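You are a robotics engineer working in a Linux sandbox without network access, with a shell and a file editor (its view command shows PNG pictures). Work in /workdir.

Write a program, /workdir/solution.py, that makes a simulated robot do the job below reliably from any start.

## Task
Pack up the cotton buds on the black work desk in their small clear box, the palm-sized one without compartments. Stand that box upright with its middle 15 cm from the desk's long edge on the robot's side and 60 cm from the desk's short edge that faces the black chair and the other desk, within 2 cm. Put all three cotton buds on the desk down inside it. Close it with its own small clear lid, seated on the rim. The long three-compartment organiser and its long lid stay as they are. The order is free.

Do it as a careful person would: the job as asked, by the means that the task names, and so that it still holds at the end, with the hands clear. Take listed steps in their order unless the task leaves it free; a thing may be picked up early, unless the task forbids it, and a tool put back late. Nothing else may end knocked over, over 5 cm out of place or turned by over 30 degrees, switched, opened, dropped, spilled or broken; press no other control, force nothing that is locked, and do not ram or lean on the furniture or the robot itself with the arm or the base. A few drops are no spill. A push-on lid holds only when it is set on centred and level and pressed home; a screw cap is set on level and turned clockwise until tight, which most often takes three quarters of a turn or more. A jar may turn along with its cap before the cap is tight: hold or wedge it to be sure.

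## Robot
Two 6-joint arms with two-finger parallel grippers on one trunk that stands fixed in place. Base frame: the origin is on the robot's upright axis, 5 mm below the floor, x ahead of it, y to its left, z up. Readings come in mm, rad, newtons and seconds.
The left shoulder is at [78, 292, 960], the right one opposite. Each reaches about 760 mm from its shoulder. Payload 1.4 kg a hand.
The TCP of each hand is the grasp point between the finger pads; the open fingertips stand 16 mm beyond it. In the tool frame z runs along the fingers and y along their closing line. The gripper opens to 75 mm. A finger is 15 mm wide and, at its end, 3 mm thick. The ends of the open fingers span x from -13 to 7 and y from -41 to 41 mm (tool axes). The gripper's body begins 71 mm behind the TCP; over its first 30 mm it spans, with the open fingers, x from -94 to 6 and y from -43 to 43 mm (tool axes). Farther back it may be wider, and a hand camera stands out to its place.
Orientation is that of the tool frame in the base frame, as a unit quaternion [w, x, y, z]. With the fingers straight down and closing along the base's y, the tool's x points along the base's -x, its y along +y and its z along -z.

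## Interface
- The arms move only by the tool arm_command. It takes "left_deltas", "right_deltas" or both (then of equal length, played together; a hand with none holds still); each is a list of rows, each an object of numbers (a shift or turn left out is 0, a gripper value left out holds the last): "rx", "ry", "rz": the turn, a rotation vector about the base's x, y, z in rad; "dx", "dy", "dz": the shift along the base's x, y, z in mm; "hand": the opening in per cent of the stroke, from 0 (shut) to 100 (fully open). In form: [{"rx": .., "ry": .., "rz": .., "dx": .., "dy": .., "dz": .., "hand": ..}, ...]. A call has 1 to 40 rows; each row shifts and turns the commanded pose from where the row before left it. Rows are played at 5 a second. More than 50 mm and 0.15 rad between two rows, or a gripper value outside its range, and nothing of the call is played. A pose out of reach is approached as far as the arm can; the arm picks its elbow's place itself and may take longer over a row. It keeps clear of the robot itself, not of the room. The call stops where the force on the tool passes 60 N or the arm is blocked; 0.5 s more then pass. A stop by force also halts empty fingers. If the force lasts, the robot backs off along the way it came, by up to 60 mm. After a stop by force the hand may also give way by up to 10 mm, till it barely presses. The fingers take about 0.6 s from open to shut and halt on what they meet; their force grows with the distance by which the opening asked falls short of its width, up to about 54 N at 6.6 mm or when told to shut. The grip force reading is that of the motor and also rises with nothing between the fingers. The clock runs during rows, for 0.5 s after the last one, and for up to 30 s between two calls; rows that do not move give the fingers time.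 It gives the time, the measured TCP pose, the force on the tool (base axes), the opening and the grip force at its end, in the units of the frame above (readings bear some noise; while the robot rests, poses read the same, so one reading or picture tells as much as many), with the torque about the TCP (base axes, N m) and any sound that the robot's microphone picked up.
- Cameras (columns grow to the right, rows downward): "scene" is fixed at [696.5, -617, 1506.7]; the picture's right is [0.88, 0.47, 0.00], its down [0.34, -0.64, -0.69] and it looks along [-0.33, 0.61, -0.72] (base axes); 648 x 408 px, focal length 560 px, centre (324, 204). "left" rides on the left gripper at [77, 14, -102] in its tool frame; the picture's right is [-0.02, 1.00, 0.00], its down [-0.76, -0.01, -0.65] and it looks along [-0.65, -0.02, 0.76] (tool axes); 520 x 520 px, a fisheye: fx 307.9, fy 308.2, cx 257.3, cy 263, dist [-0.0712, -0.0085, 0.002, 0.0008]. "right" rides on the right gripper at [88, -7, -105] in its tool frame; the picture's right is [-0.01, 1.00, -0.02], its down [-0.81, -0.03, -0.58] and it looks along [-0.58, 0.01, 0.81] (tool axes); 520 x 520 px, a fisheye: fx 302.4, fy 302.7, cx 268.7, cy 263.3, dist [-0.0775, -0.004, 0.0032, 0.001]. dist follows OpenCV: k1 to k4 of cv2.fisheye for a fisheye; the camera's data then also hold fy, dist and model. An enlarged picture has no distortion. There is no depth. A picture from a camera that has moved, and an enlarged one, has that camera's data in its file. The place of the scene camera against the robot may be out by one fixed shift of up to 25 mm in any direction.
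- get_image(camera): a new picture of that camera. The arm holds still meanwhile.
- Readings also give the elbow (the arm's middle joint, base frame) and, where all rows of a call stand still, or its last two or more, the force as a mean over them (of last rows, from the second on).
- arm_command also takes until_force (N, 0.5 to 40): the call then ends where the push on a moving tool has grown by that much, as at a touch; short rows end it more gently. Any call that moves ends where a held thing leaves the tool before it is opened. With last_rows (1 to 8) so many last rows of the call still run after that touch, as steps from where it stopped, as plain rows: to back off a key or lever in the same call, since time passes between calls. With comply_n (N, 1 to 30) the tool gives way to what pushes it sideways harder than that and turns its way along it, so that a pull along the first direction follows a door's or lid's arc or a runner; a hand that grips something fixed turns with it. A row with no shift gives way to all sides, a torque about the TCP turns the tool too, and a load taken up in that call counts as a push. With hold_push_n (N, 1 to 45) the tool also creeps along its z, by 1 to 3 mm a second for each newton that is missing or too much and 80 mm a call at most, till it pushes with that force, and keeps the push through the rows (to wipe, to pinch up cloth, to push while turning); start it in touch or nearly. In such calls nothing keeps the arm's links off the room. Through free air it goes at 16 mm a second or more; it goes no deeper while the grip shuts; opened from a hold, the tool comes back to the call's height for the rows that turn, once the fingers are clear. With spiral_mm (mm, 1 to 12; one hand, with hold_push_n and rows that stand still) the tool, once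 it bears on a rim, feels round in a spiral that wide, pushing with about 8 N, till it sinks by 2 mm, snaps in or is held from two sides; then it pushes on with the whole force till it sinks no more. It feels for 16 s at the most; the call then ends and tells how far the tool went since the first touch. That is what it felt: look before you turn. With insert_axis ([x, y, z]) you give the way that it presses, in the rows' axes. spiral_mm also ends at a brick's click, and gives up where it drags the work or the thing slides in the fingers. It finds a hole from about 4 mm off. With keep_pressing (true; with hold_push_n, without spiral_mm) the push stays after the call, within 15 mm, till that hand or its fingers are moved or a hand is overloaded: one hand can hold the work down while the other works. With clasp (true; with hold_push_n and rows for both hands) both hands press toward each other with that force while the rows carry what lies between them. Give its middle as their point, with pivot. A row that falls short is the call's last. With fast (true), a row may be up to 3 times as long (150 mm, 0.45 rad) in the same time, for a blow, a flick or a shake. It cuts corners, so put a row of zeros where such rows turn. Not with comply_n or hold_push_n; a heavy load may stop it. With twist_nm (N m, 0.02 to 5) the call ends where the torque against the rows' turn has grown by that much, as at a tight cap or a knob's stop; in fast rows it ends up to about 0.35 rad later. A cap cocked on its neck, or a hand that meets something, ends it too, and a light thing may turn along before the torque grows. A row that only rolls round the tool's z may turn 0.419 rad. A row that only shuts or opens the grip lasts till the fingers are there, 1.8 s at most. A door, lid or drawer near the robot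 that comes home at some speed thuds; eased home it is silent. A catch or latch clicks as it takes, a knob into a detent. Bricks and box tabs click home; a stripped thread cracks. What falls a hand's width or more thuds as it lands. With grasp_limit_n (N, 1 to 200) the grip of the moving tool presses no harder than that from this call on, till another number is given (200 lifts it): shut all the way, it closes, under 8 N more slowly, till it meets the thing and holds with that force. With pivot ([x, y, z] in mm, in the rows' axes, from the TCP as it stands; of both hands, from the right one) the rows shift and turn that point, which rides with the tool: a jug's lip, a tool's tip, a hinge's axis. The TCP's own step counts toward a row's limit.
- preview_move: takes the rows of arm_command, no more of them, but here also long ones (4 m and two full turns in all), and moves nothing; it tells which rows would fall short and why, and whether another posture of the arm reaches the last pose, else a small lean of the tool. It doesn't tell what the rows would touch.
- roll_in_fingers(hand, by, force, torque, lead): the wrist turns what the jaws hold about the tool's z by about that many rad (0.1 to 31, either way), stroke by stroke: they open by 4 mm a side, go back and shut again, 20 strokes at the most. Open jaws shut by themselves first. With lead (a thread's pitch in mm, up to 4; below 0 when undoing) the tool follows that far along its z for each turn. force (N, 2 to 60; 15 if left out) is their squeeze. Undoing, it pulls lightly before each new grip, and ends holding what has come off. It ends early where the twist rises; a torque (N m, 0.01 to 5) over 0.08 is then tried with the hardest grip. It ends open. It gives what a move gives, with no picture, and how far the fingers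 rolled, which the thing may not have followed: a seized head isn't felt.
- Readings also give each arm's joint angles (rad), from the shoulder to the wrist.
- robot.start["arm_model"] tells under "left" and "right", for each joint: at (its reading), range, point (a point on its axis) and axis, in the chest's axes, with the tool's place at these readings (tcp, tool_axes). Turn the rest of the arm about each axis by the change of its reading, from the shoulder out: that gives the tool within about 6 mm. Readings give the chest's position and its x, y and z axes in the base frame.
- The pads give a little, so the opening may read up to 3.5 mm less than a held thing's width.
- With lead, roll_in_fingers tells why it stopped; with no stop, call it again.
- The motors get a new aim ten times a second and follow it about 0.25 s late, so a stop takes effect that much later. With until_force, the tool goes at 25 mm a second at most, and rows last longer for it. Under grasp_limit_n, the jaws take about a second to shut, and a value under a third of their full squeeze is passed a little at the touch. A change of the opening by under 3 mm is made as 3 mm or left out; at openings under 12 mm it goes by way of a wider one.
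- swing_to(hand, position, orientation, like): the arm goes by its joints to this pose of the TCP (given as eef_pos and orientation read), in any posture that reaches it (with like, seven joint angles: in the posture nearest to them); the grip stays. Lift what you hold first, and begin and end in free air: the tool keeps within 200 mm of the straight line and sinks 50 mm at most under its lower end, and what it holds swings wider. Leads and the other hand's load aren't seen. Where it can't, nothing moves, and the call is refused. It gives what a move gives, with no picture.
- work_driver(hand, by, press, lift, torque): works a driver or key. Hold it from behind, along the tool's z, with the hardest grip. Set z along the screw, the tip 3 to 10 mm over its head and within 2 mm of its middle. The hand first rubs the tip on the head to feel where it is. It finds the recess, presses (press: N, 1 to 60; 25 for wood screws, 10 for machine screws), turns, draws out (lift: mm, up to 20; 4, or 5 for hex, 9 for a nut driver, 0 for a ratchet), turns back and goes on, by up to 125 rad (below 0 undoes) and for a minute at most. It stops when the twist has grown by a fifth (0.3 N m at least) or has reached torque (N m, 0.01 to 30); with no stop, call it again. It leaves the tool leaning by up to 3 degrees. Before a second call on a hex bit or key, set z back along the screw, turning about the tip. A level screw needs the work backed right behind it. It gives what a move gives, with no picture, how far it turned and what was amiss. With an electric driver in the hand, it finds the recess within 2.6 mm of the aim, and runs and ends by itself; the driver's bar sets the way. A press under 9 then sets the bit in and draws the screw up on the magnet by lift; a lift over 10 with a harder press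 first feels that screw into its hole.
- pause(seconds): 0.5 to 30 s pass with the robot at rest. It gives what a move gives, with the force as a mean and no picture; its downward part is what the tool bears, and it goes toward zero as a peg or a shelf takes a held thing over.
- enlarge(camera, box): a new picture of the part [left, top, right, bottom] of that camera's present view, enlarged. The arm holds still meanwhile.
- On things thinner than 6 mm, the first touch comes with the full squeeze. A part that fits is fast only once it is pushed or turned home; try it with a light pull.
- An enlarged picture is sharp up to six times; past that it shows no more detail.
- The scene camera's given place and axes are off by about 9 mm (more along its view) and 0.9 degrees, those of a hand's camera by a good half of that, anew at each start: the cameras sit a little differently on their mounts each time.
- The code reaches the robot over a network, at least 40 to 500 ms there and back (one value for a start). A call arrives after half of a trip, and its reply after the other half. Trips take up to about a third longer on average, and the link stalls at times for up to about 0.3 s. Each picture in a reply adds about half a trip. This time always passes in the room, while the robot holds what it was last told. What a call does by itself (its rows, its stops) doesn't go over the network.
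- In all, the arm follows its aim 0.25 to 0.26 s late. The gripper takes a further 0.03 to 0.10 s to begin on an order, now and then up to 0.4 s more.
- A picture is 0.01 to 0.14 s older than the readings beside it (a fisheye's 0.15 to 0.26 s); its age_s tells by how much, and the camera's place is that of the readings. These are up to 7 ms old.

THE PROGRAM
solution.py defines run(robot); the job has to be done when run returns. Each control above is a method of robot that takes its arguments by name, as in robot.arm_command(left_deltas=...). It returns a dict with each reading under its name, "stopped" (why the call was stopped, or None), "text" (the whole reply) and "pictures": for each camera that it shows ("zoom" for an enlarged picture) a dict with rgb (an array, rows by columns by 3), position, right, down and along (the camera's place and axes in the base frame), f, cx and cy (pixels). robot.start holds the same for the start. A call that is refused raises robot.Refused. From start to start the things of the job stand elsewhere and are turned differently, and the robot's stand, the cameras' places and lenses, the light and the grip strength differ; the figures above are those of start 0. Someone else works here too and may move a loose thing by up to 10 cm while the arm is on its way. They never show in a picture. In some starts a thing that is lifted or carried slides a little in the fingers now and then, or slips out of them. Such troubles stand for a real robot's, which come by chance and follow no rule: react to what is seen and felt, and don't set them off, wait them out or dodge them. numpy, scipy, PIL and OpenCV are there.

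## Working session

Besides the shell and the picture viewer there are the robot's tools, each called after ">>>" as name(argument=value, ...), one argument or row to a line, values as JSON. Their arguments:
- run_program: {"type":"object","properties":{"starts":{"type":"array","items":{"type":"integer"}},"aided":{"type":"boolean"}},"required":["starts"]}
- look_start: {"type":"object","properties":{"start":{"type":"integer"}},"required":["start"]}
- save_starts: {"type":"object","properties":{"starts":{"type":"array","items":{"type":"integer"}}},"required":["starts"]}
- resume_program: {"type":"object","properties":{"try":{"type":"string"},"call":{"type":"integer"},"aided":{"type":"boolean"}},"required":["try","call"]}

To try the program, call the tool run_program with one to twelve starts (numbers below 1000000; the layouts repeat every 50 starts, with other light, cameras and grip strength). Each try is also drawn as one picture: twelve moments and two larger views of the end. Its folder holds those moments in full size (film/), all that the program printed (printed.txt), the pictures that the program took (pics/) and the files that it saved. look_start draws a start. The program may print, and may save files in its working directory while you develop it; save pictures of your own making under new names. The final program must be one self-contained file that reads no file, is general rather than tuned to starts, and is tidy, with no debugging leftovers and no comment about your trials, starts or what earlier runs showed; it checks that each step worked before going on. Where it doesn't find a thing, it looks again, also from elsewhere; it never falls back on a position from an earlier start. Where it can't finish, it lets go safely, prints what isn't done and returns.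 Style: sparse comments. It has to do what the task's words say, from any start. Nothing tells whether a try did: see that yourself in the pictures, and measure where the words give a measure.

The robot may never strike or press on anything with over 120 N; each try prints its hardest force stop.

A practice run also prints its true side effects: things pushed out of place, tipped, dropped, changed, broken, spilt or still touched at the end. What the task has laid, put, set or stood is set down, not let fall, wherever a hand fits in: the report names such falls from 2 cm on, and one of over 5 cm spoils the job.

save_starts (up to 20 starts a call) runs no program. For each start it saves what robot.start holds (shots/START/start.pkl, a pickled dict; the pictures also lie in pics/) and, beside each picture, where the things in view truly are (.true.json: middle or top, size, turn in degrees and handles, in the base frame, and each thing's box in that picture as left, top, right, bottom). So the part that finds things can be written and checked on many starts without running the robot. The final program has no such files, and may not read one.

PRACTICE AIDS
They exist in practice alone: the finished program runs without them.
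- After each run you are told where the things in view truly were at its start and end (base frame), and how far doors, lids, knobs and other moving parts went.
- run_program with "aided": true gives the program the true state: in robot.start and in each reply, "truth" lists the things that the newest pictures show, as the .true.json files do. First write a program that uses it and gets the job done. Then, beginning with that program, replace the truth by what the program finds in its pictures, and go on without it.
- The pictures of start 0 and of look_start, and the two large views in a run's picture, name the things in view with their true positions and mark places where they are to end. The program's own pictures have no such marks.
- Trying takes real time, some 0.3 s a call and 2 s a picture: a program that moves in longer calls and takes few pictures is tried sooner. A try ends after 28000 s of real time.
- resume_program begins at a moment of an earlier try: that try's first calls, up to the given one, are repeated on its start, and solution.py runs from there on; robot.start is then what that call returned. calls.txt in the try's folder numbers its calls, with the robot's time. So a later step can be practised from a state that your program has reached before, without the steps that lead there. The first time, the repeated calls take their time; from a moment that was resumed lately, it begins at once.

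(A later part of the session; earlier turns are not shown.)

```bash
cd /workdir && cp dev/tidy76.py solution.py && cat dev/job.py
```

```text
from world import *  #dev


SLOTS = (10., -10., 0.)
PRESS = 45.
CLEAR_OF_BODY = 395.
FINGER_ROOM = list(product((-8, 8, 24), (-48, -38, 38, 48), [0]))
TIPPED = 1.12


def over(T, height, pitch):
    """Tool pose with the fingertips that high over the thing at T, closing across it, leaning toward its x."""
    R = T[:3, :3] @ rot((0, -pitch, 0)) @ DOWN
    return frame(R, apply(T, (-4, 0, height)) - R @ TIP)


def best_place(places, cost):
    place = min(places, key=cost, default=None)
    if place is None:
        raise GiveUp('there is no free place within reach')
    return place


class Job(World):
    def __init__(self, robot):
        super().__init__(robot)
        self.held = self.lost_at = self.worker = self.brought_to = None
        self.blind_spots, self.pressed, self.remedies = [], False, 0
        self.pulls, self.skids = {}, set()

    def persist(self, step, tries):
        """Repeats the step till it reports its aim as reached."""
        trouble = 'it took too many tries'
        for _ in range(tries):
            try:
                self.put_back()
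                if step():
                    return
            except Setback as setback:
                trouble = setback
                dbg('SETBACK', setback)
        raise GiveUp(trouble)

    def survey(self):
        for arm in self.arms:
            for turn in (0, 0.3, -0.3):
                arm.go(frame(rot(UP * turn) @ rot((0, -1.1, 0)) @ DOWN, (480, arm.side * 330, 1100)), 950)
                if arm.calibrate():
                    break
            arm.park()
        self.find(BOX)
        self.acquaint(self.nearest(self.place('box')[:3, 3]))
        self.measure_desk()
        self.find(LID)
        return True

    def acquaint(self, arm):
        if arm not in self.studied:
            if not self.study(arm, BOX):
                self.find(BOX)
                raise Setback('the box was moved')
            self.studied.append(arm)

    def spots(self):
        corner = self.place('corner')
        grid = [corner @ flat(x, y, 0, 0) for x in range(70, 215, 20) for y in range(200, 900, 20)]
        return [T for T in grid if T[0, 3] > CLEAR_OF_BODY + 20]

    def is_cramped(self, T):
        """Whether a box at T is too near the robot's body or the desk's edge for its lid to be nudged."""
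        return T[0, 3] < CLEAR_OF_BODY or (inv(self.place('corner')) @ T)[0, 3] < 45

    def pitch_for(self, arm, *places, pitches=(0.1, 0.2, 0.3)):
        """The least lean with which the arm can hold a box or lid at all the places, or None."""
        return next((p for p in pitches if all(arm.reaches(over(arm.facing(T), 30, p)) for T in places)), None)

    def crowding(self, shell, start, end):
        """Cost of the other things' nearness to the shell's straight way and to its end."""
        other = mate(shell)
        points = np.vstack([apply(self.place(other.name), other.footprint)]
                           + [apply(T, np.linspace(*BUD_ENDS, 5)) for T in self.buds])
        gaps = np.array([shell.gap(T, points) for T in straight(start, end, 15)])
        return 15 * max(0, 45 - gaps[-1]) + 8 * np.maximum(0, 12 - gaps).sum()

    def drag(self, P, to):
        """Slides the thing whose top is at P till that point is over to, pressing with the shut fingertips."""
        to = np.r_[to[:2], P[2]]
        for tilt, roll, arm in product(np.r_[0.1:0.95:0.1, 0.96], ROLLS, self.arms):
            R = arm.leaning(P, tilt, roll)
            start, end = (frame(R, Q - R @ TIP) for Q in (P, to))
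            if arm.reaches(start) and arm.reaches(end):
                break
        else:
            raise GiveUp('a thing lies out of reach')
        dbg('DRAG', arm.name, tilt, roll, P[:2], to[:2])
        self.move(arm, shifted(start, 10 * UP), 0, within=2)
        arm.shift(-24 * UP, 3)
        end = arm.as_read(end)
        arm.play(straight(arm.aim, shifted(end, -14 * UP), 8))
        for _ in range(8):
            miss = (end - arm.reading)[:3, 3] * (1, 1, 0)
            dbg('   miss', miss, arm.force)
            if np.linalg.norm(miss) < 3:
                break
            arm.shift(miss, 4)
        arm.shift((arm.reading - arm.aim)[:3, 3] * (1, 1, 0), 6)
        arm.lift(25)
        show()

    def slide_lid(self, way, on_box):
        """Slides the lid, with the box if it is on that, along the way or a part of it. The fingertips creep over
        the light lid as they pull it, and would flip it at its edge. Once they skid, they push it from behind."""
        T, length, ahead = self.place('lid'), np.linalg.norm(way[:2]), unit(way * (1, 1, 0))
        P, arm, pull = T[:3, 3], self.nearest(T[:3, 3]), self.pulls.get(on_box)
        if pull and np.linalg.norm(P - pull[0]) < 0.35 * pull[1] - 4:
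            self.skids.add(on_box)
        edge = 0.5 / np.max(abs(ahead @ T[:3, :2]) / LID.size[:2])
        room = min(12, 712 - arm.distance(P - edge * ahead))
        if on_box in self.skids and room > 1:
            length, start = min(length, 65), P - (edge + room) * ahead
        else:
            behind = 0 if on_box else np.clip(660 - arm.distance(P), -14, 14)
            if not on_box:
                length = min(length, (24 + behind) * (1 if room > 1 and not pull else 2.6))
            self.pulls[on_box], start = (P, length), P + LID.size[2] * UP - behind * ahead
        self.drag(start, start + length * ahead)
        self.assume(LID, shifted(T, (1 if on_box else 0.85) * length * ahead))

    def fetch(self, shell, arm):
        """Drags the shell toward a free place where the arm can grasp it."""
        T = self.place(shell.name)
        ends = [flat(*S[:3, 3], yaw_of(T)) for S in self.spots() if 330 < arm.distance(S[:3, 3]) < 480]
        end = best_place(ends, lambda S: np.linalg.norm(S - T) + self.crowding(shell, T, S))
        if shell is LID:
            self.slide_lid((end - T)[:3, 3], False)
        else:
            self.drag(T[:3, 3] + FLOOR * UP, end[:3, 3])
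            self.assume(BOX, end)

    def close_on(self, arm, width, force):
        """Shuts the fingers on a thing that wide; where they drag on the desk, the hand eases off."""
        self.held = arm, arm.pose, min(arm.width, STROKE)
        for _ in range(3):
            with suppress(Setback):
                arm.grip(0, force)
            if arm.width < width + 2:
                break
            dbg('EASE', arm.width)
            arm.shift(5 * UP)

    def let_go(self, arm, opening):
        arm.grip(opening)
        self.held = None
        arm.lift(35)

    def put_back(self):
        """Sets what a hand may still hold down where it was taken up."""
        if self.held:
            arm, origin, opening = self.held
            arm.lift(max(0, origin[2, 3] + 32 - arm.pose[2, 3]))
            arm.go(shifted(origin, 6 * UP), origin[2, 3] + 40)
            arm.shift(-6 * UP, 2)
            self.let_go(arm, opening)

    def confirm(self, arm, shell):
        """Takes a last look from close by. Where that failed before though the shell was there, it needn't succeed."""
        P = self.place(shell.name)[:3, 3]
        if not self.sight(arm, shell) and all(np.linalg.norm(P - Q) > 8 for Q in self.blind_spots):
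            self.blind_spots.append(P)
            raise Setback(f'the {shell.name} was moved')

    def take(self, shell, arm, pitch):
        """Grasps the shell across its width and returns its pose in the tool's frame."""
        on_box = shell is LID and self.lid_raised
        self.move(arm, over(arm.facing(self.place(shell.name)), 45, pitch), STROKE)
        if not on_box:
            self.confirm(arm, shell)
        T, other = arm.facing(self.place(shell.name)), mate(shell)
        if not on_box and other.gap(self.place(other.name), apply(T, FINGER_ROOM)) < 2:
            self.fetch(LID, self.locate(LID))
            raise Setback('the lid lay too near the box')
        arm.go(over(T, shell.size[2] + 6, pitch), within=1.2)
        arm.shift(-(shell.size[2] + (6 if on_box else 8)) * UP, 2)
        if (left := apply(inv(T) @ arm.pose, TIP)[2]) > 4 and arm.force[2] < 7:
            dbg('   lower', left)
            arm.shift(-min(left, 9) * UP, 2)
        self.close_on(arm, shell.size[1], 12)
        dbg('TAKE', shell.name, arm.name, pitch, arm.width, untwist(inv(T) @ arm.pose)[:3], arm.force)
        if abs(arm.width - shell.size[1] + 1) > 3:
            self.let_go(arm, STROKE)
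            raise Setback(f'the fingers missed the {shell.name}')
        return inv(arm.pose) @ T

    def bring_box(self, *users):
        """Carries the box to a free place that is handy for these arms, and within the first one's reach."""
        def cost(start, end):
            stretch = max(380, *(user.distance(end[:3, 3]) for user in users))
            return stretch + 0.3 * np.linalg.norm(end[:3, 3] - self.goal) + self.crowding(BOX, start, end)
        self.locate(BOX)
        T = self.place('box')
        arm = users[0] if self.pitch_for(users[0], T) else self.nearest(T[:3, 3])
        if not self.pitch_for(arm, T):
            self.fetch(BOX, arm)
        else:
            self.acquaint(arm)
            spots = sorted((S for S in self.spots() if np.linalg.norm(S - T) > 15), key=lambda S: cost(S, S))
            spots = islice((S for S in spots if self.pitch_for(arm, T, S) and self.pitch_for(users[0], S)), 25)
            end = best_place(spots, lambda S: cost(T, S))
            dbg('BRING', arm.name, users[0].name, T[:2, 3], end[:2, 3])
            grasp = self.take(BOX, arm, self.pitch_for(arm, T, end))
            tool = shifted(arm.facing(end), 6 * UP) @ inv(grasp)
            try:
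                arm.lift(12)
                arm.go(tool, step=20)
                arm.shift(-14 * UP, 2)
            finally:
                self.assume(BOX, arm.pose @ grasp)
            self.let_go(arm, STROKE)
        show()
        self.locate(BOX)

    def bud_grasp(self, arm, bud):
        """The bud's pose as the fingers will take it and their pitch, as upright as the reach allows, or None."""
        options = product(np.arange(0.15, 0.6, 0.1), (0, .15, -.15, .3, -.3), (0, .2, -.2), (0, np.pi))
        for pitch, side, slack, end in sorted(options, key=lambda o: o[0] + 2 * abs(o[1]) + 2 * abs(o[2])):
            T = arm.facing(bud) @ flat(0, 0, 0, end + slack) @ frame(rot((side, 0, 0)))
            if arm.reaches(over(T, 15, pitch)) and arm.reaches(over(arm.facing(self.place('box')), 30, pitch)):
                return T, pitch
        return None

    def pick_bud(self, arm, bud):
        """Grasps and lifts the bud; returns its pose in the tool's frame."""
        bud = self.inspect_bud(arm, bud)
        plan = self.bud_grasp(arm, bud)
        if plan is None or self.misses and arm.distance(bud[:3, 3]) > 560:
            P, inward = bud[:3, 3] - 2 * UP, arm.near_side(bud) * bud[:3, 1]
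            self.misses = 0
            self.drag(P - 14 * inward, P + 60 * inward)
            raise Setback('a bud lay out of reach')
        T, pitch = plan
        depth = 12 + 12 * pitch + 20 * abs(T[2, 1]) + 3 * (self.misses % 3)
        self.misses += 1
        opening = 13 if BOX.gap(self.place('box'), [bud[:3, 3]]) < 22 else 22
        dbg('PICK', arm.name, pitch, np.degrees(untwist(inv(arm.facing(bud)) @ T)[3:]))
        self.move(arm, shifted(over(T, -2, pitch), 35 * UP), opening)
        seen = self.sight_bud(arm, bud, 20)
        if seen is not None:
            if abs(seen[:2, 0] @ bud[:2, 0]) < 0.99:
                raise Setback('a bud was moved')
            T = frame(T[:3, :3], seen[:3, 3])
        self.move(arm, shifted(over(T, -2, pitch), 8 * UP), within=1.5)
        arm.shift(-depth * UP, 2)
        dbg('   down', untwist(inv(over(T, -2, pitch)) @ arm.pose)[:3], arm.force)
        self.close_on(arm, 4, 16)
        arm.lift(22)
        dbg('   width', arm.width); show('cotton bud')
        return self.centre_bud(arm, inv(over(np.eye(4), -2, pitch)))

    def pick_leaning(self, arm, bud):
        """Like pick_bud, for a bud that leans on the rim: it is grasped where the fingers clear the walls."""
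        box, bud = self.place('box'), arm.facing(bud)
        stick = apply(inv(box) @ bud, np.outer((0, 5, -5, 10, -10, 15, -15), (1, 0, 0)))
        room = np.array([27, 16 + self.misses % 4, 99])
        clear = np.clip(stick, -room, room)
        P = clear[np.argmin(np.linalg.norm(clear - stick, axis=1))]
        T = flat(*apply(box, P), yaw_of(bud))
        self.misses += 1
        self.move(arm, over(T, 34 - P[2], 0.3), 13, within=1.5)
        arm.shift((P[2] - 38) * UP, 3)
        dbg('TUCK', P, apply(inv(box) @ arm.pose, TIP), arm.force)
        if apply(inv(T) @ arm.pose, TIP)[2] > 1:
            arm.lift(25)
            raise Setback('a bud leans on the rim, too near a wall')
        self.close_on(arm, 4, 16)
        grasp = inv(arm.pose) @ bud
        grasp[1, 3] = 0
        arm.lift(25)
        dbg('   tucked', arm.width, untwist(grasp))
        return self.centre_bud(arm, grasp)

    def centre_bud(self, arm, grasp):
        """Corrects the grasp by where the held bud's near end is seen."""
        T = arm.pose @ grasp
        offset = bud_offset(arm.look(apply(T, [(-50, 0, 0), (-10, 0, 0)]), 10), T)
        dbg('   end', offset)
        if offset is None or offset < -4 and arm.width < 0.3:
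            raise Setback('the bud is not in the fingers')
        return grasp @ flat(offset, 0, 0, 0)

    def approach_box(self, arm, grasp, ahead, aside, height):
        """Brings the held thing beside the box and returns the box's pose as seen from there."""
        box = arm.facing(self.place('box'))
        arm.go(box @ flat(ahead, aside * arm.near_side(box), height, 0) @ inv(grasp))
        self.confirm(arm, BOX)
        return arm.facing(self.place('box'))

    def lay_bud(self, arm, grasp, ahead):
        taken = apply(inv(arm.facing(self.place('box'))), np.reshape([T[:3, 3] for T in self.packed], (-1, 3)))[:, 1]
        slot = max(SLOTS, key=lambda y: abs(taken - y).min(initial=99))
        T = self.approach_box(arm, grasp, 0, 55, 22) @ flat(ahead, slot, 26, 0)
        grasp = self.centre_bud(arm, grasp)
        arm.go(T @ inv(grasp), arm.pose[2, 3] + 26, within=1.2)
        arm.shift(-24 * UP, 3)
        dbg('   in', untwist(inv(T) @ arm.pose @ grasp)[:3], arm.force)
        self.packed.append(T)
        self.let_go(arm, 13)

    def fill_box(self):
        """Puts one more bud in; true once all three are seen to lie in the box."""
        leaning = self.count_packed(self.worker)
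        if len(self.packed) == 3:
            return True
        if not leaning and len(self.buds) < 3 - len(self.packed):
            self.find_buds(3 - len(self.packed), self.lost_at)
        buds = leaning or self.buds
        if not buds:
            raise GiveUp('a bud was not found')
        box = self.place('box')
        pairs = [(arm, k) for k, bud in enumerate(buds) for arm in self.arms
                 if arm.distance(bud[:3, 3]) < 500 or arm is self.nearest(bud[:3, 3])]
        arm, k = min(pairs, key=lambda p: p[0].distance(buds[p[1]][:3, 3]) + 999 * (not self.pitch_for(p[0], box)))
        if not self.pitch_for(arm, box) or not leaning and BOX.gap(box, [buds[k][:3, 3]]) < 11:
            self.worker = None
            self.bring_box(arm, *self.arms)
            return False
        self.acquaint(arm)
        self.worker, self.lost_at = arm, buds[k][:3, 3]
        grasp = self.pick_leaning(arm, buds[k]) if leaning else self.pick_bud(arm, buds.pop(k))
        try:
            self.lay_bud(arm, grasp, 1 if leaning else -1.5)
        finally:
            self.lost_at = arm.pose[:3, 3]
        self.misses = 0
        return False

    def inspect_bud(self, arm, bud):
        for roll in ROLLS:
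            if self.peer(bud[:3, 3], 220, roll, arm) and (seen := self.sight_bud(arm, bud, 35)) is not None:
                return seen
        if (seen := self.sight_bud(self.overview(), bud, 35)) is None:
            raise Setback('a bud was moved')
        return seen

    def centre_lid(self, arm, grasp):
        """Corrects the grasp by how the lid is seen to sit between the fingers."""
        view, spread = arm.look(apply(grasp, LID.points), 12, arm.eye_mount), (6, 1, 5, .01, .06, .01)
        starts = [fit_shell(view, LID, grasp @ flat(x, 0, -2, 0), spread)[0] for x in (-7, 0, 7)]
        seen, _, score = max((fit_shell(view, LID, T, spread) for T in starts), key=lambda fit: fit[2])
        dbg('HELD', score, untwist(inv(grasp) @ seen) * (1, 1, 1, 57, 57, 57))
        if arm.width < LID.size[1] - 5:
            raise Setback('the lid is not in the fingers')
        return seen if score > 0.3 else grasp

    def lay_lid(self, arm):
        """Lays the lid on the rim, a little toward the arm, so that two sides of its skirt drop past the walls."""
        grasp = self.take(LID, arm, self.pitch_for(arm, self.place('lid'), self.place('box')) or 0.35)
        self.lid_lifted, self.worker = True, arm
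        arm.lift(max(12, self.desk + 26 - (arm.pose @ grasp)[2, 3]))
        box = self.approach_box(arm, grasp, 15, 84, 30)
        grasp = self.centre_lid(arm, grasp)
        arm.go(box @ flat(-3.5, 3.5 * arm.near_side(box), 24, 0) @ inv(grasp), arm.pose[2, 3] + 16, within=1.2)
        arm.shift(-5 * UP, 2)
        self.assume(LID, arm.pose @ grasp)
        dbg('ON', untwist(inv(box) @ arm.pose @ grasp) * (1, 1, 1, 57, 57, 57), arm.force)
        self.let_go(arm, STROKE)
        rel(self, 'FREE')
        self.remedies = 0
        self.nudge_lid(arm.near_side(box) * box[:3, 1])

    def nudge_lid(self, side):
        """Pushes the lid from that side till its skirt bears on the wall, which centres it.
        The push is brisk, so that the light box stays behind for that long."""
        lid = self.place('lid')
        P = np.r_[lid[:2, 3], self.desk + 11] + side * (LID.size[:2] @ abs(side @ lid[:3, :2]) / 2 + 70)
        self.pressed = False
        for arm, pitch in product(sorted(self.arms, key=lambda arm: arm is not self.worker), np.arange(0.1, 0.65, 0.1)):
            across = arm.facing(flat(*P, np.arctan2(side[0], -side[1])))
            R = rot(0.25 * np.cross(UP, side)) @ over(across, 0, pitch)[:3, :3]
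            start = frame(R, P - R @ TIP)
            if arm.reaches(start) and arm.reaches(shifted(start, -110 * side)):
                self.move(arm, start, 0, within=2.5)
                self.assume(LID, shifted(lid, -42 * side))
                self.assume(BOX, shifted(self.place('box'), -30 * side))
                arm.play([shifted(arm.aim, -way * side) for way in (55, 110, 110)], fast=True)
                dbg('   pushed', arm.name, pitch, apply(arm.pose, TIP)[2] - self.desk)
                arm.shift(22 * side + 8 * UP, 5)
                arm.shift(40 * UP)
                rel(self, 'NUDGE')
                return
        dbg('NUDGE unreachable')

    def free_lid(self, arm, side):
        """Frees a lid that is wedged toward that side: tips the box by it onto the opposite edge and leans on it."""
        def tipped(T, angle):
            return T @ frame(rot(angle * np.cross(UP, ahead)), edge) @ frame(p=-edge) @ inv(grasp)
        ahead = np.round(-side @ arm.facing(self.place('lid'))[:3, :3])
        edge = (ahead / 2 - UP) * (BOX.size - (2, 2, 1))
        grasp = self.take(LID, arm, 0.75 if ahead[0] > 0 else self.pitch_for(arm, self.place('lid')) or 0.35)
        arm.grip(0, 25)
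        lid = arm.pose @ grasp
        ends = [shifted(frame(lid[:3, :3], S[:3, 3]), 20 * UP, turn * UP)
                for S in self.spots() for turn in np.arange(-1.2, 1.3, 0.4)]
        ends.sort(key=lambda T: np.linalg.norm(difference(T, lid) * (1, 1, 1, 0, 0, 70)))
        end = next((T for T in ends if arm.reaches(tipped(T, 0)) and arm.reaches(tipped(T, TIPPED))), None)
        if end is not None:
            dbg('TIP', ahead, difference(end, lid))
            arm.play(straight(arm.aim, arm.as_read(end @ inv(grasp)), 8))
            self.assume(LID, arm.pose @ grasp)
            arm.aim = arm.reading
            way = [tipped(arm.aim @ grasp, angle) for angle in np.linspace(0, TIPPED, 18)]
            arm.play(way + way[-1:])
            state(self, 'TIPPED', arm)  #dbg
            for _ in range(6):
                arm.play([shifted(way[-1], height * UP) for height in (15, 30, 30, -15, -15, 0)])
                state(self, 'PUSHED', arm)  #dbg
            arm.play(way[::-1])
        self.let_go(arm, STROKE)
        rel(self, 'FREED')

    def press_lid(self, arm):
        lid = arm.facing(self.place('lid'))
        T = flat(*lid[:2, 3], self.desk, yaw_of(lid))
        self.move(arm, over(T, 38, self.pitch_for(arm, T) or 0.45), 30, within=2)
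        arm.shift(-18 * UP, 4)
        way = [arm.aim] + arm.strained(-PRESS * UP)
        self.pressed = True
        with suppress(Setback):
            arm.play(way + way[-1:] * 2 + way[::-1])
        dbg('PRESS', untwist(inv(T) @ arm.pose)[:3], arm.force)
        arm.lift(25)
        rel(self, 'PRESSED')

    def cover_box(self):
        """Takes the next step toward getting the lid off the desk and onto the box."""
        arm, self.worker = self.nearest(self.place('lid')[:3, 3]), None
        if self.lid_raised:
            self.fetch(LID, arm)
            return
        if not self.fill_box():
            return
        box = self.place('box')
        if not self.pitch_for(arm, box):
            self.bring_box(arm)
        elif self.is_cramped(box) or arm.distance(box[:3, 3]) > 440 and self.brought_to is not arm:
            self.bring_box(arm)
            self.brought_to = arm
        elif arm not in self.studied:
            self.acquaint(arm)
        elif not self.pitch_for(arm, self.place('lid'), box):
            self.fetch(LID, arm)
        else:
            self.lay_lid(arm)

    def close_box(self):
        """Takes the next step toward a closed box; true once the lid is pressed home and seen to be seated."""
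        arm = self.locate(LID, self.worker if self.lid_lifted else None)
        if self.lid_rest[2, 3] < SEATED - 3:
            self.cover_box()
            return False
        askew = self.lid_rest[2, 2] < 0.99
        if not askew:
            self.assume(BOX, self.place('lid'), 5)
        if not self.pitch_for(arm, self.place('box')):
            self.fetch(LID, arm)
            return False
        seated, low_ends, low_sides = self.lie_of_lid(arm)
        if seated and self.pressed:
            return True
        self.remedies += 1
        if not seated and self.is_cramped(shifted(self.place('box'), (20, 0, 0))):
            self.fetch(LID, arm)
        elif not seated and (askew or self.remedies % 3 == 0 or not low_ends + low_sides):
            self.lay_lid(arm)
        elif low_ends and low_sides:
            self.nudge_lid(*(low_sides if self.remedies % 3 == 1 else low_ends))
        else:
            if not seated and self.remedies > 3 and self.remedies % 3 == 1:
                self.free_lid(arm, *low_ends, *low_sides)
            elif not seated:
                self.nudge_lid(*low_ends, *low_sides)
            self.press_lid(self.locate(LID, arm))
        return False

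    def place_box(self):
        """Slides the closed box toward its goal; true once it is seen to stand there."""
        self.locate(LID)
        if self.lid_rest[2, 3] < SEATED - 3:
            self.persist(self.close_box, 24)
        P = self.place('lid')[:3, 3]
        dbg('GOAL', P - self.goal, err(self, None))
        if np.linalg.norm((P - self.goal)[:2]) < (9 if self.skids else 6):
            return True
        self.slide_lid(self.goal - P, True)
        return False

    def retire(self):
        for step in (self.put_back, self.left.park, self.right.park):
            for _ in range(3):
                with suppress(Setback):
                    step()


def run(robot):
    job = Job(robot)
    steps = [(job.survey, 4, 'finding the box, its lid and its place'), (job.fill_box, 20, 'putting the buds in'),
             (job.close_box, 24, 'closing the box'), (job.place_box, 16, 'standing the box at its place')]
    try:
        while steps:
            job.persist(*steps[0][:2])
            steps.pop(0)
    except Exception as reason:
        import traceback; dbg(traceback.format_exc())  #dbg
        print(f'Stopped, as {reason}. Not done:', '; '.join(name for *_, name in steps))
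    finally:
        job.retire()
    verdict(job)  #dbg
```

```bash
cd /workdir && cat dev/arm.py && cat dev/e37.py && cat dev/x.py && cat build.sh && cat dev/final.py
```

```text
from vis import *  #dev


JOINTS = [0, 1, 3, 4, 5, 6]
DOWN = np.diag([-1., 1., -1.])
STROKE = 75.
TIP = np.array([6., 0., 16.])
CLEAR_RAY = np.array([-0.26, 0., 0.966])


class Setback(Exception):
    """A step went wrong; the job may go on after a fresh look."""


class GiveUp(Exception):
    """The job cannot go on."""


class Belief:
    """Kalman filter over the robot's calibration errors and the places of things."""

    def __init__(self):
        self.x, self.cov, self.slots = np.zeros(0), np.zeros((0, 0)), {}

    def __getitem__(self, name):
        return self.x[self.slots[name]]

    def __contains__(self, name):
        return name in self.slots

    def set(self, name, mean, sigma):
        if name not in self.slots:
            n = len(sigma)
            self.slots[name] = np.arange(n) + len(self.x)
            self.x, self.cov = np.pad(self.x, (0, n)), np.pad(self.cov, (0, n))
        self.fade(name, 0., sigma)
        self.x[self.slots[name]] = mean

    def fade(self, name, keep, sigma):
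        k = self.slots[name]
        self.x[k] *= keep
        self.cov[k] *= keep
        self.cov[:, k] *= keep
        self.cov[k, k] += (1 - keep ** 2) * np.square(sigma)

    def update(self, names, residual, gate=np.inf):
        """Takes in residual() = 0, given in standard deviations, unless it is over gate of them off."""
        k = np.concatenate([self.slots[n] for n in names])
        prior = self.x.copy()
        for _ in range(3):
            r = residual()
            H = np.zeros((len(r), len(prior)))
            for i in k:
                self.x[i] += 1e-5
                H[:, i] = (residual() - r) / 1e-5
                self.x[i] -= 1e-5
            surprise = -r - H @ (prior - self.x)
            weight = inv(H @ self.cov @ H.T + np.eye(len(r)))
            gain = self.cov @ H.T @ weight
            self.x = prior + gain @ surprise
        self.misfit = np.sqrt(surprise @ weight @ surprise)
        if self.misfit > gate:
            self.x = prior
            return False
        rest = np.eye(len(prior)) - gain @ H
        self.cov = rest @ self.cov @ rest.T + gain @ gain.T
        return True


class Chain:
    """Kinematics of one arm, in the frame of its readings."""

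    def __init__(self, model, chest):
        self.model, self.chest = model, frame(p=chest)
        self.at = np.array(model['at'])[JOINTS]
        self.low, self.high = np.array(model['range'])[JOINTS].T
        self.side = -np.sign(model['axis'][0][2])
        _, points, tool = self.joints(np.array([0, 0, 1, 1, 1, 0]) * np.pi / 2)
        self.base, self.shoulder = points[0, :2], points[1] - np.r_[points[0, :2], 0]
        self.upper, fore = points[2, 2] - points[1, 2], points[3] - points[2]
        self.fore, self.crook = np.linalg.norm(fore), np.arctan2(fore[2], fore[0])
        self.drop = points[3, 2] - points[4, 2]
        self.wrist = apply(inv(tool), np.r_[points[3, :2], points[4, 2]])
        self.low[2] = self.crook + 0.15

    def joints(self, q):
        T, axes, points = self.chest, [], []
        for j, turn in zip(JOINTS, q - self.at):
            axis, point = unit(np.array(self.model['axis'][j])), np.array(self.model['point'][j])
            axes.append(T[:3, :3] @ axis)
            points.append(apply(T, point))
            R = rot(axis * turn)
            T = T @ frame(R, point - R @ point)
        return np.array(axes), np.array(points), T @ frame(np.array(self.model['tool_axes']).T, self.model['tcp'])

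    def forward(self, q):
        return self.joints(q)[2]

    def solve(self, T):
        """Joint angles for a tool pose, and how far (mm) the arm could still stretch there."""
        w = apply(T, self.wrist)
        bearing = np.arctan2(*(w[:2] - self.base)[::-1])
        R = rot(UP * -bearing) @ T[:3, :3]
        pitch, swing = np.arctan2(R[0, 2], R[2, 2]) % (2 * np.pi), np.arcsin(np.clip(R[1, 2], -1, 1))
        rolled = (rot((0, pitch - np.pi, 0)) @ rot((swing, 0, 0)) @ DOWN).T @ R
        r = np.linalg.norm(w[:2] - self.base) - self.shoulder[0] - self.drop * np.sin(pitch)
        z = w[2] - self.shoulder[2] - self.drop * np.cos(pitch)
        a, b = self.upper, self.fore
        bend = np.arccos(np.clip((r * r + z * z - a * a - b * b) / (2 * a * b), -1, 1))
        lean = np.arctan2(r, z) - np.arctan2(b * np.sin(bend), a + b * np.cos(bend))
        q = np.array([-self.side * bearing, lean, bend + self.crook, pitch - lean - bend - self.crook,
                      np.pi / 2 + self.side * swing, -self.side * yaw_of(rolled)])
        return q, a + b - np.hypot(r, z)

    def reaches(self, T, spare=8., margin=0.08):
        q, slack = self.solve(T)
        return slack >= spare and np.all((q > self.low + margin) & (q < self.high - margin))

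    def error_modes(self, q):
        """Tool shifts and turns due to joint offsets, sag under weight and a misplaced base."""
        axes, points, tool = self.joints(q)
        tcp, eye = tool[:3, 3], np.eye(3)
        by_joint = np.c_[np.cross(axes, tcp - points), axes].T
        loads = [(1.2, points[1:3].mean(axis=0)), (1.0, points[2:4].mean(axis=0)),
                 (1.4, apply(tool, (-40, 0, -130)))]
        torque = [sum(kg * np.cross(c - points[j], -0.01 * UP) @ axes[j] for kg, c in loads[j - 1:]) for j in (1, 2, 3)]
        tilt = np.c_[np.cross(eye[:2], tcp - points[0]), eye[:2]].T
        return np.hstack([by_joint, by_joint[:, 1:4] * torque, np.eye(6)[:, :3], tilt])


class Camera:
    """A camera whose true pose, eye(), depends on the belief's states."""

    def __init__(self, robot, belief, name):
        self.robot, self.belief, self.name = robot, belief, name
        self.lens = robot.start['pictures'][name]

    def look(self, points=None, margin=0., eye=None):
        """The whole picture, or an enlarged one of the points (None if they are out of sight)."""
        eye = self.eye() if eye is None else eye
        if points is None:
            return View(self.robot.get_image(camera=self.name)['pictures'][self.name], eye)
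        whole = View(self.lens, eye)
        uv, pad = whole.project(points), margin / whole.pixel_mm(np.mean(points, axis=0))
        box = np.clip([uv.min(axis=0) - pad, uv.max(axis=0) + pad], 0, whole.grey.shape[::-1]).astype(int)
        if np.min(box[1] - box[0]) < 12:
            return None
        view = View(self.robot.enlarge(camera=self.name, box=box.ravel().tolist())['pictures']['zoom'], eye)
        VIEWS.append((len(LOG) - 1, view.T))  #dbg
        return view


class Scene(Camera):
    def __init__(self, robot, belief):
        super().__init__(robot, belief, 'scene')
        self.given, self.states = camera_frame(self.lens), ['scene']
        belief.set('scene', 0., [15, 15, 20, .015, .015, .015])

    def eye(self):
        return self.given @ twist(self.belief['scene'])


def shifted(T, shift, turn=(0, 0, 0)):
    return frame(rot(turn) @ T[:3, :3], T[:3, 3] + shift)


def difference(A, B):
    return np.r_[A[:3, 3] - B[:3, 3], rotvec(A[:3, :3] @ B[:3, :3].T)]


def straight(start, end, step=25.):
    d = difference(end, start)
    n = int(max(np.linalg.norm(d[:3]) / step, np.linalg.norm(d[3:]) / 0.12)) + 1
    return [shifted(start, d[:3] * k / n, d[3:] * k / n) for k in range(1, n + 1)]


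class Arm(Camera):
    """One arm with its camera. Poses are true ones unless they are called readings or aims."""

    MODE_SIGMA = [.015, .04, .03, .04, .03, .04, .003, .005, .02, 8, 8, 8, .01, .01]
    LOCAL_SIGMA = [1.5, 1.5, 1., .004, .004, .004]
    MOUNT_SIGMA = [4, 4, 10, .008, .008, .008]
    STIFFNESS = np.array([80, 80, 80, 20, 15, 15]) * 1e3
    LEAD = np.array([.03, 0, 0, 0, .04, .04])

    def __init__(self, robot, belief, name):
        super().__init__(robot, belief, name)
        self.chain = Chain(robot.start['arm_model'][name], robot.start['chest position'])
        self.side = self.chain.side
        self.states = [name + ' ' + s for s in ('modes', 'local', 'mount')]
        for state, sigma in zip(self.states, (self.MODE_SIGMA, self.LOCAL_SIGMA, self.MOUNT_SIGMA)):
            belief.set(state, 0., sigma)
        self.note(robot.start)
        self.aim, self.seen_at, self.parked = self.reading, self.q, False
        self.mount = inv(self.reading) @ camera_frame(self.lens)
        for x, y in ((380, 300), (380, 0), (480, 200)):
            modes = self.chain.error_modes(self.chain.solve(frame(DOWN, (x, self.side * y, 800)))[0])
            belief.update(self.states[:1], lambda: modes[:3] @ belief[self.states[0]] / (8, 8, 4))

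    def note(self, reply):
        w, x, y, z = reply[self.name + '_orientation']
        self.reading = frame(Rotation.from_quat([x, y, z, w]).as_matrix(), reply[self.name + '_eef_pos'])
        self.q = self.chain.solve(self.reading)[0]
        self.modes = self.chain.error_modes(self.q)
        self.width = reply[self.name + '_grip_width']
        self.force = np.array(reply[self.name + '_contact_force'])

    def corrected(self, reading, modes):
        e = modes @ self.belief[self.states[0]] + self.belief[self.states[1]]
        return shifted(reading, e[:3], e[3:])

    def as_read(self, T):
        reading = T
        for _ in range(3):
            modes = self.chain.error_modes(self.chain.solve(reading)[0])
            reading = T @ inv(self.corrected(reading, modes)) @ reading
        return reading

    @property
    def pose(self):
        return self.corrected(self.reading, self.modes)

    @property
    def eye_mount(self):
        return self.mount @ twist(self.belief[self.states[2]])

    def eye(self):
        return self.pose @ self.eye_mount

    def look(self, *args, **kwargs):
        # What the error model leaves over holds only near the posture in which it was seen.
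        moved = np.linalg.norm((self.q - self.seen_at) / (1, 1, 1, 1, 1, 2))
        self.belief.fade(self.states[1], np.exp(-moved / 1.5), self.LOCAL_SIGMA)
        self.seen_at = self.q
        return super().look(*args, **kwargs)

    def reaches(self, T, spare=12.):
        return self.chain.reaches(self.as_read(T), spare)

    def distance(self, P):
        return np.linalg.norm(P[:2] - self.chain.base)

    def bearing(self, P):
        return np.arctan2(*(P[:2] - self.chain.base)[::-1])

    def facing(self, T):
        """The same thing's pose with its x leading away from this arm."""
        return T @ flat(0, 0, 0, np.pi * (T[:2, 0] @ (T[:2, 3] - self.chain.base) < 0))

    def near_side(self, T):
        """1 if the y of the thing at T leads toward this arm, else -1."""
        return np.sign(T[:2, 1] @ (self.chain.base - T[:2, 3]))

    def leaning(self, P, tilt, roll):
        return rot(UP * self.bearing(P)) @ rot((0, -tilt, 0)) @ rot(UP * roll) @ DOWN

    def vantage(self, P, distance, roll):
        """Pose from which the camera sees P from about that far, as steeply as the reach allows."""
        for tilt, scale in product(np.arange(0, 0.95, 0.1), (1, 0.85, 1.2)):
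            R = self.leaning(P, tilt, roll)
            T = frame(R, P - R @ (scale * distance * CLEAR_RAY + self.mount[:3, 3]))
            if apply(T, [(6, -41, 16), (6, 41, 16)])[:, 2].min() > P[2] + 35 and self.reaches(T):
                return T
        return None

    def rows(self, aims):
        self.parked = False
        for T in aims:
            step = difference(T, self.aim)
            self.aim = shifted(self.aim, step[:3], step[3:])
            yield dict(zip(('dx', 'dy', 'dz', 'rx', 'ry', 'rz'), step.tolist()))

    def play(self, aims, opening=None, **options):
        for i in range(0, len(aims), 40):
            rows = list(self.rows(aims[i:i + 40]))
            if opening is not None:
                rows[0]['hand'] = float(100 * opening / STROKE)
            reply = self.robot.arm_command(**{self.name + '_deltas': rows}, **options)
            self.note(reply)
            shortfall = max(map(float, re.findall(r'short by ([\d.]+) mm', reply['text'])), default=0)
            if reply['stopped'] or shortfall > 5:
                self.aim = self.reading
                raise Setback(reply['stopped'] or 'a pose was out of reach')

    def grip(self, opening, force=200):
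        self.play([self.aim] * 4, opening, grasp_limit_n=force)

    def shift(self, by, step=10.):
        way = straight(self.aim, self.eased(shifted(self.aim, by)), step)
        self.play(way + way[-1:])

    def lift(self, height):
        """Rises after a way down. The first step only takes up the joints' friction, which would draw the hand in."""
        slack = 6 * np.r_[unit(self.aim[:2, 3] - self.chain.base), 0] + 15 * UP
        start = self.eased(shifted(self.aim, slack + UP * max(0, self.reading[2, 3] - self.aim[2, 3])))
        way = straight(self.aim, start, 12) + straight(start, self.eased(shifted(start, height * UP)), 10)
        r0 = self.reading  #dbg
        self.play(way + way[-1:])
        dbg('   lift', height, rot(-UP * self.bearing(r0[:3, 3])) @ (self.reading - r0)[:3, 3], np.degrees(rot(-UP * self.bearing(r0[:3, 3])) @ difference(self.reading, r0)[3:]))

    def strained(self, force, steps=8):
        """Aims that bend the soft joints till the fingertips, where they stand, push with that much more force."""
        axes, points, _ = self.chain.joints(self.q)
        bend = np.sum(axes * np.cross(apply(self.reading, TIP) - points, force), axis=1) / self.STIFFNESS
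        q = self.chain.solve(self.aim)[0]
        rest = inv(self.chain.forward(q)) @ self.aim
        return [self.chain.forward(q + bend * (k + 1) / steps) @ rest for k in range(steps)]

    def eased(self, aim):
        """The aim, drawn in as far as the arm needs."""
        inward = np.r_[unit(self.chain.base - aim[:2, 3]), 0]
        options = (shifted(aim, inward * d) for d in range(0, 120, 3))
        return next((T for T in options if self.chain.reaches(shifted(T, 10 * UP), 2, 0.02)), aim)

    def curved(self, start, end, step=35.):
        """Way by the joints, at heights that run evenly from start to end."""
        a, b = self.chain.solve(start)[0], self.chain.solve(end)[0]
        n = int(max(np.linalg.norm(end[:3, 3] - start[:3, 3]) / step, np.abs(b - a).max() / 0.13)) + 1
        while True:
            way = [self.chain.forward(a + (b - a) * k / n) for k in range(1, n)] + [end.copy()]
            for k, T in enumerate(way, 1):
                T[2, 3] = start[2, 3] + (end[2, 3] - start[2, 3]) * k / n
            steps = np.array([difference(B, A) for A, B in zip([start] + way, way)])
            if np.all(np.linalg.norm(steps.reshape(-1, 2, 3), axis=2) < (1.2 * step, 0.14)):
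                return way
            if n > 200:
                raise Setback('no way was found')
            n += 1 + n // 5

    def go(self, T, level=0., opening=None, within=None, step=35.):
        """Goes to T, travelling no lower than level. Every joint arrives from the same side each time,
        so that friction and play repeat; with within (mm), the arrival is repeated till it is that close."""
        goal = self.as_read(T)
        level += goal[2, 3] - T[2, 3]
        above = self.eased(shifted(goal, UP * max(20, level - goal[2, 3])))
        lead = self.chain.forward(self.chain.solve(above)[0] + self.LEAD)
        for _ in range(6 if within else 1):
            risen = self.eased(shifted(self.aim, UP * max(0, level - self.aim[2, 3])))
            way = straight(self.aim, risen, step) + self.curved(risen, lead, step) + [lead]
            way += straight(lead, above, 8) + [above] + straight(above, shifted(goal, UP * 8), step)
            self.play(way + straight(way[-1], goal, 3) + [goal], opening)
            self.aim = self.reading
            error = np.linalg.norm(difference(goal, self.reading) * (1, 1, .3, 20, 20, 40))
            dbg('go', difference(goal, self.reading)[:3], error)
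            if not within or error < within:
                return
        if error > within + 3:
            raise Setback('the hand did not get to its place')

    def park(self):
        if not self.parked:
            self.go(frame(rot((0, -0.15, 0)) @ DOWN, (280, self.side * 450, 990)), 890, STROKE)
            self.parked = True

    def calibrate(self):
        """Finds where the camera sits on its bracket, from the fingertips that it sees."""
        seen = 0
        for opening, sides in ((STROKE, (-1, 1)), (0, (0,))):
            self.grip(opening)
            for side in sides:
                tip = TIP + (0, side * (self.width / 2 + 1), 0)
                view = self.look([tip - 8 * UP], 22, self.eye_mount)
                pixel = find_tip(view, tip)

                def residual():
                    view.T = self.eye_mount
                    return (view.project(tip) - pixel) * view.pixel_mm(tip) / 0.25
                seen += pixel is not None and self.belief.update(self.states[2:], residual, 4.5)
                dbg('tip', self.belief.misfit, self.belief[self.states[2]])
        return seen == 3
def state(self, tag, arm):
    rel(self, tag); B, Ld = truth('cotton bud box')[0], truth('cotton bud box lid')[0]
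    print(tag[7:], 't%d/%d' % (B['tilt'], Ld['tilt']), 'dz%d' % (Ld['centre'][2] - B['centre'][2]), '%dN' % arm.force[2], end=' | ')
def borrowed(robot):
    import glob
    robot.get_image(camera='scene')
    P = np.array(truth('cotton bud box lid')[0]['centre'][:2]) if truth('cotton bud box lid') else None
    def off(name):
        run, cal = name.split(':')[0], name.split(':')[-1]
        t = [float(l.split()[1]) for l in open('/workdir/runs/%s/calls.txt' % run.split('@')[0]) if l.split()[0] == run.split('@')[1]]
        return abs(t[0] - robot.start['t'])
    name = min(open('/workdir/args.txt').read().split(), key=off).split(':')[-1].split('@')[0]
    now, robot.start = robot.start, _pickle.load(open('/workdir/runs/%s/log.pkl' % name, 'rb'))[0][2]
    job = Job(robot); robot.start = now
    job.belief.x, job.belief.cov, job.belief.slots, studied, worker, job.lid_rest = _pickle.load(open('/workdir/tmp/cal/%s.pkl' % name, 'rb'))
    worker = max(('left', 'right'), key=lambda n: np.linalg.norm(np.abs(now[n + '_eef_pos']) - (280, 450, 985)))
    for a in job.arms: a.note(now); a.aim = a.reading; a.parked = a.name != worker
    job.studied, job.worker, job.lid_lifted = [a for a in job.arms if a.name in studied], getattr(job, worker), True
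    robot.get_image(camera=worker)
    job.assume(LID, tpose('cotton bud box lid'), 5); job.assume(BOX, tpose('cotton bud box'), 5)
    job.worker.park(); job.scene.look()
    return job
def _run(robot):
    job = borrowed(robot)
    job.remedies = 3
    lie = job.lie_of_lid
    def told(arm):
        r = lie(arm); print('LIE', r[0], np.round(r[1], 1), np.round(r[2], 1)); return r
    job.lie_of_lid = told
    try: job.persist(job.close_box, 8); print('CLOSED')
    except GiveUp as e: print('GIVEUP', e)
    print('\n'.join(re.sub(r'box \[.*?\] |\.0\b| +(?= )', '', l.split('belief')[0]) for l in _OUT if re.search('TIP |FREE|PRESSED|NUDGE|SETBACK|DRAG', l)))
def wrap(a, period=2 * np.pi):
    return (a + period / 2) % period - period / 2


NAMES = {'box': 'cotton bud box', 'lid': 'cotton bud box lid', 'closed box': 'cotton bud box lid'}
def tpose(name, k=0):
    t = truth(name)[k]
    return flat(*t['centre'][:2], t['foot_top_z'][0], np.radians(t['yaw']))
def show(*names):
    for n in names or ('cotton bud box', 'cotton bud box lid'):
        for t in truth(n): dbg('TRUE', n[7:], t['centre'], t['yaw'], t['tilt'], t['foot_top_z'])
def true_goal():
    t = truth('work desk')[0]; a = np.radians(t['yaw']); u = np.array([np.cos(a), np.sin(a)]); v = np.array([-u[1], u[0]])
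    return np.array(t['top'][:2]) + u * (t['size'][0] / 2 - 596.5) - v * (t['size'][1] / 2 - 146)
def err(w, shell):
    if not truth('work desk'): return ''
    if shell is None: return w.goal[:2] - true_goal()
    if not truth(NAMES[shell.name]): return ''
    T = tpose(NAMES[shell.name]); P = w.place(shell.name)
    return np.r_[(P - T)[:3, 3], np.degrees(wrap(yaw_of(P) - yaw_of(T), np.pi))]
def buderr(ends):
    if ends is None or not truth('cotton bud'): return ''
    return min((ends.mean(axis=0)[:2] - t['centre'][:2] for t in truth('cotton bud')), key=np.linalg.norm)
def verdict(job):
    if not truth('work desk'): return
    job.scene.look(); B, Ld = truth('cotton bud box')[0], truth('cotton bud box lid')[0]; T = tpose('cotton bud box')
    n = sum(BOX.gap(T, [t['centre']]) == 0 for t in truth('cotton bud'))
    print('VERDICT goal', (T[:2, 3] - true_goal()).round(), 'buds', n, 'lid', np.subtract(Ld['centre'], B['centre']), Ld['tilt'], 'setbacks', sum('SETBACK' in l for l in _OUT), 'sets', sum('] ON' in l for l in _OUT), 'presses', sum('] PRESS' in l for l in _OUT))
def rel(job, tag):
    if not truth('work desk'): return
    uv = View(job.scene.lens, job.scene.eye()).project(job.place('lid')[:3, 3])
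    job.scene.robot.enlarge(camera='scene', box=np.clip(np.r_[uv - 45, uv + 45], 0, (648, 408) * 2).astype(int).tolist())
    for c in ('left', 'right'):
        if sum('cotton bud box' in t['name'] for t in LOG[-1][2]['truth']) < 2: job.scene.robot.get_image(camera=c)
    B, Ld = truth('cotton bud box')[0], truth('cotton bud box lid')[0]
    dbg('REL', tag, 'box', B['centre'][:2], B['yaw'], 'lid', np.subtract(Ld['centre'], B['centre']), wrap(Ld['yaw'] - B['yaw'], 180), 'tilt', Ld['tilt'], np.subtract(Ld['foot_top_z'], B['foot_top_z'][0]), 'belief', (job.place('lid')[:2, 3] - Ld['centre'][:2]).round())
def state(self, tag, arm):
    if not truth('work desk'): return
    rel(self, tag); B, Ld = truth('cotton bud box')[0], truth('cotton bud box lid')[0]
    d = np.subtract(Ld['centre'], B['centre']); a = np.radians(B['tilt']); R = rot(-UP * yaw_of(arm.facing(tpose('cotton bud box'))))
    dbg('STATE', tag, B['centre'], 'tilts', B['tilt'], Ld['tilt'], 'foot', B['foot_top_z'][0], 'rel', (rot((0, -a, 0)) @ R @ d).round(1), (R @ arm.force).round(), 'tcp', (R @ arm.reading[:3, 3]).round(), arm.width)
#!/bin/bash
# usage: build.sh part... ; development build with the call recorder
cd /workdir/dev; cat geo.py vis.py arm.py world.py "$@" | grep -v '#dev$' | sed 's/^def run(robot)/def _run(robot)/' > ../solution.py; cat rec.py >> ../solution.py; python3 -m py_compile ../solution.py
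"""Builds the tidy solution from the development parts."""
import ast, re, sys
parts = [open('/workdir/dev/%s.py' % n).read() for n in ('geo', 'vis', 'arm', 'world', 'job')]
src = ''.join(parts)
lines = [l for l in src.split('\n') if not l.endswith('#dev') and not l.endswith('#dbg')]
src = '\n'.join(lines)
drop = set()
for node in ast.walk(ast.parse(src)):
    if isinstance(node, ast.Expr) and isinstance(node.value, ast.Call) and getattr(node.value.func, 'id', '') in ('dbg', 'show', 'rel', 'state'):
        drop |= set(range(node.lineno, node.end_lineno + 1))
    if isinstance(node, ast.Assign) and getattr(node.targets[0], 'attr', '') == 'dbg':
        drop |= set(range(node.lineno, node.end_lineno + 1))
for k in sorted(drop):
    assert re.match(r'\s*(dbg|show|rel|state)\(|\s*\w+\.dbg =', lines[k - 1]), lines[k - 1]
src = '\n'.join(l for k, l in enumerate(lines, 1) if k not in drop)
src = src.replace("        self.misfit = np.sqrt(surprise @ weight @ surprise)\n        if self.misfit > gate:", "        if surprise @ weight @ surprise > gate ** 2:")
head = '"""Packs the three cotton buds into their clear box, closes it and stands it at its place on the desk."""\n'
open(sys.argv[1] if len(sys.argv) > 1 else '/workdir/solution.py', 'w').write(head + src)
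```

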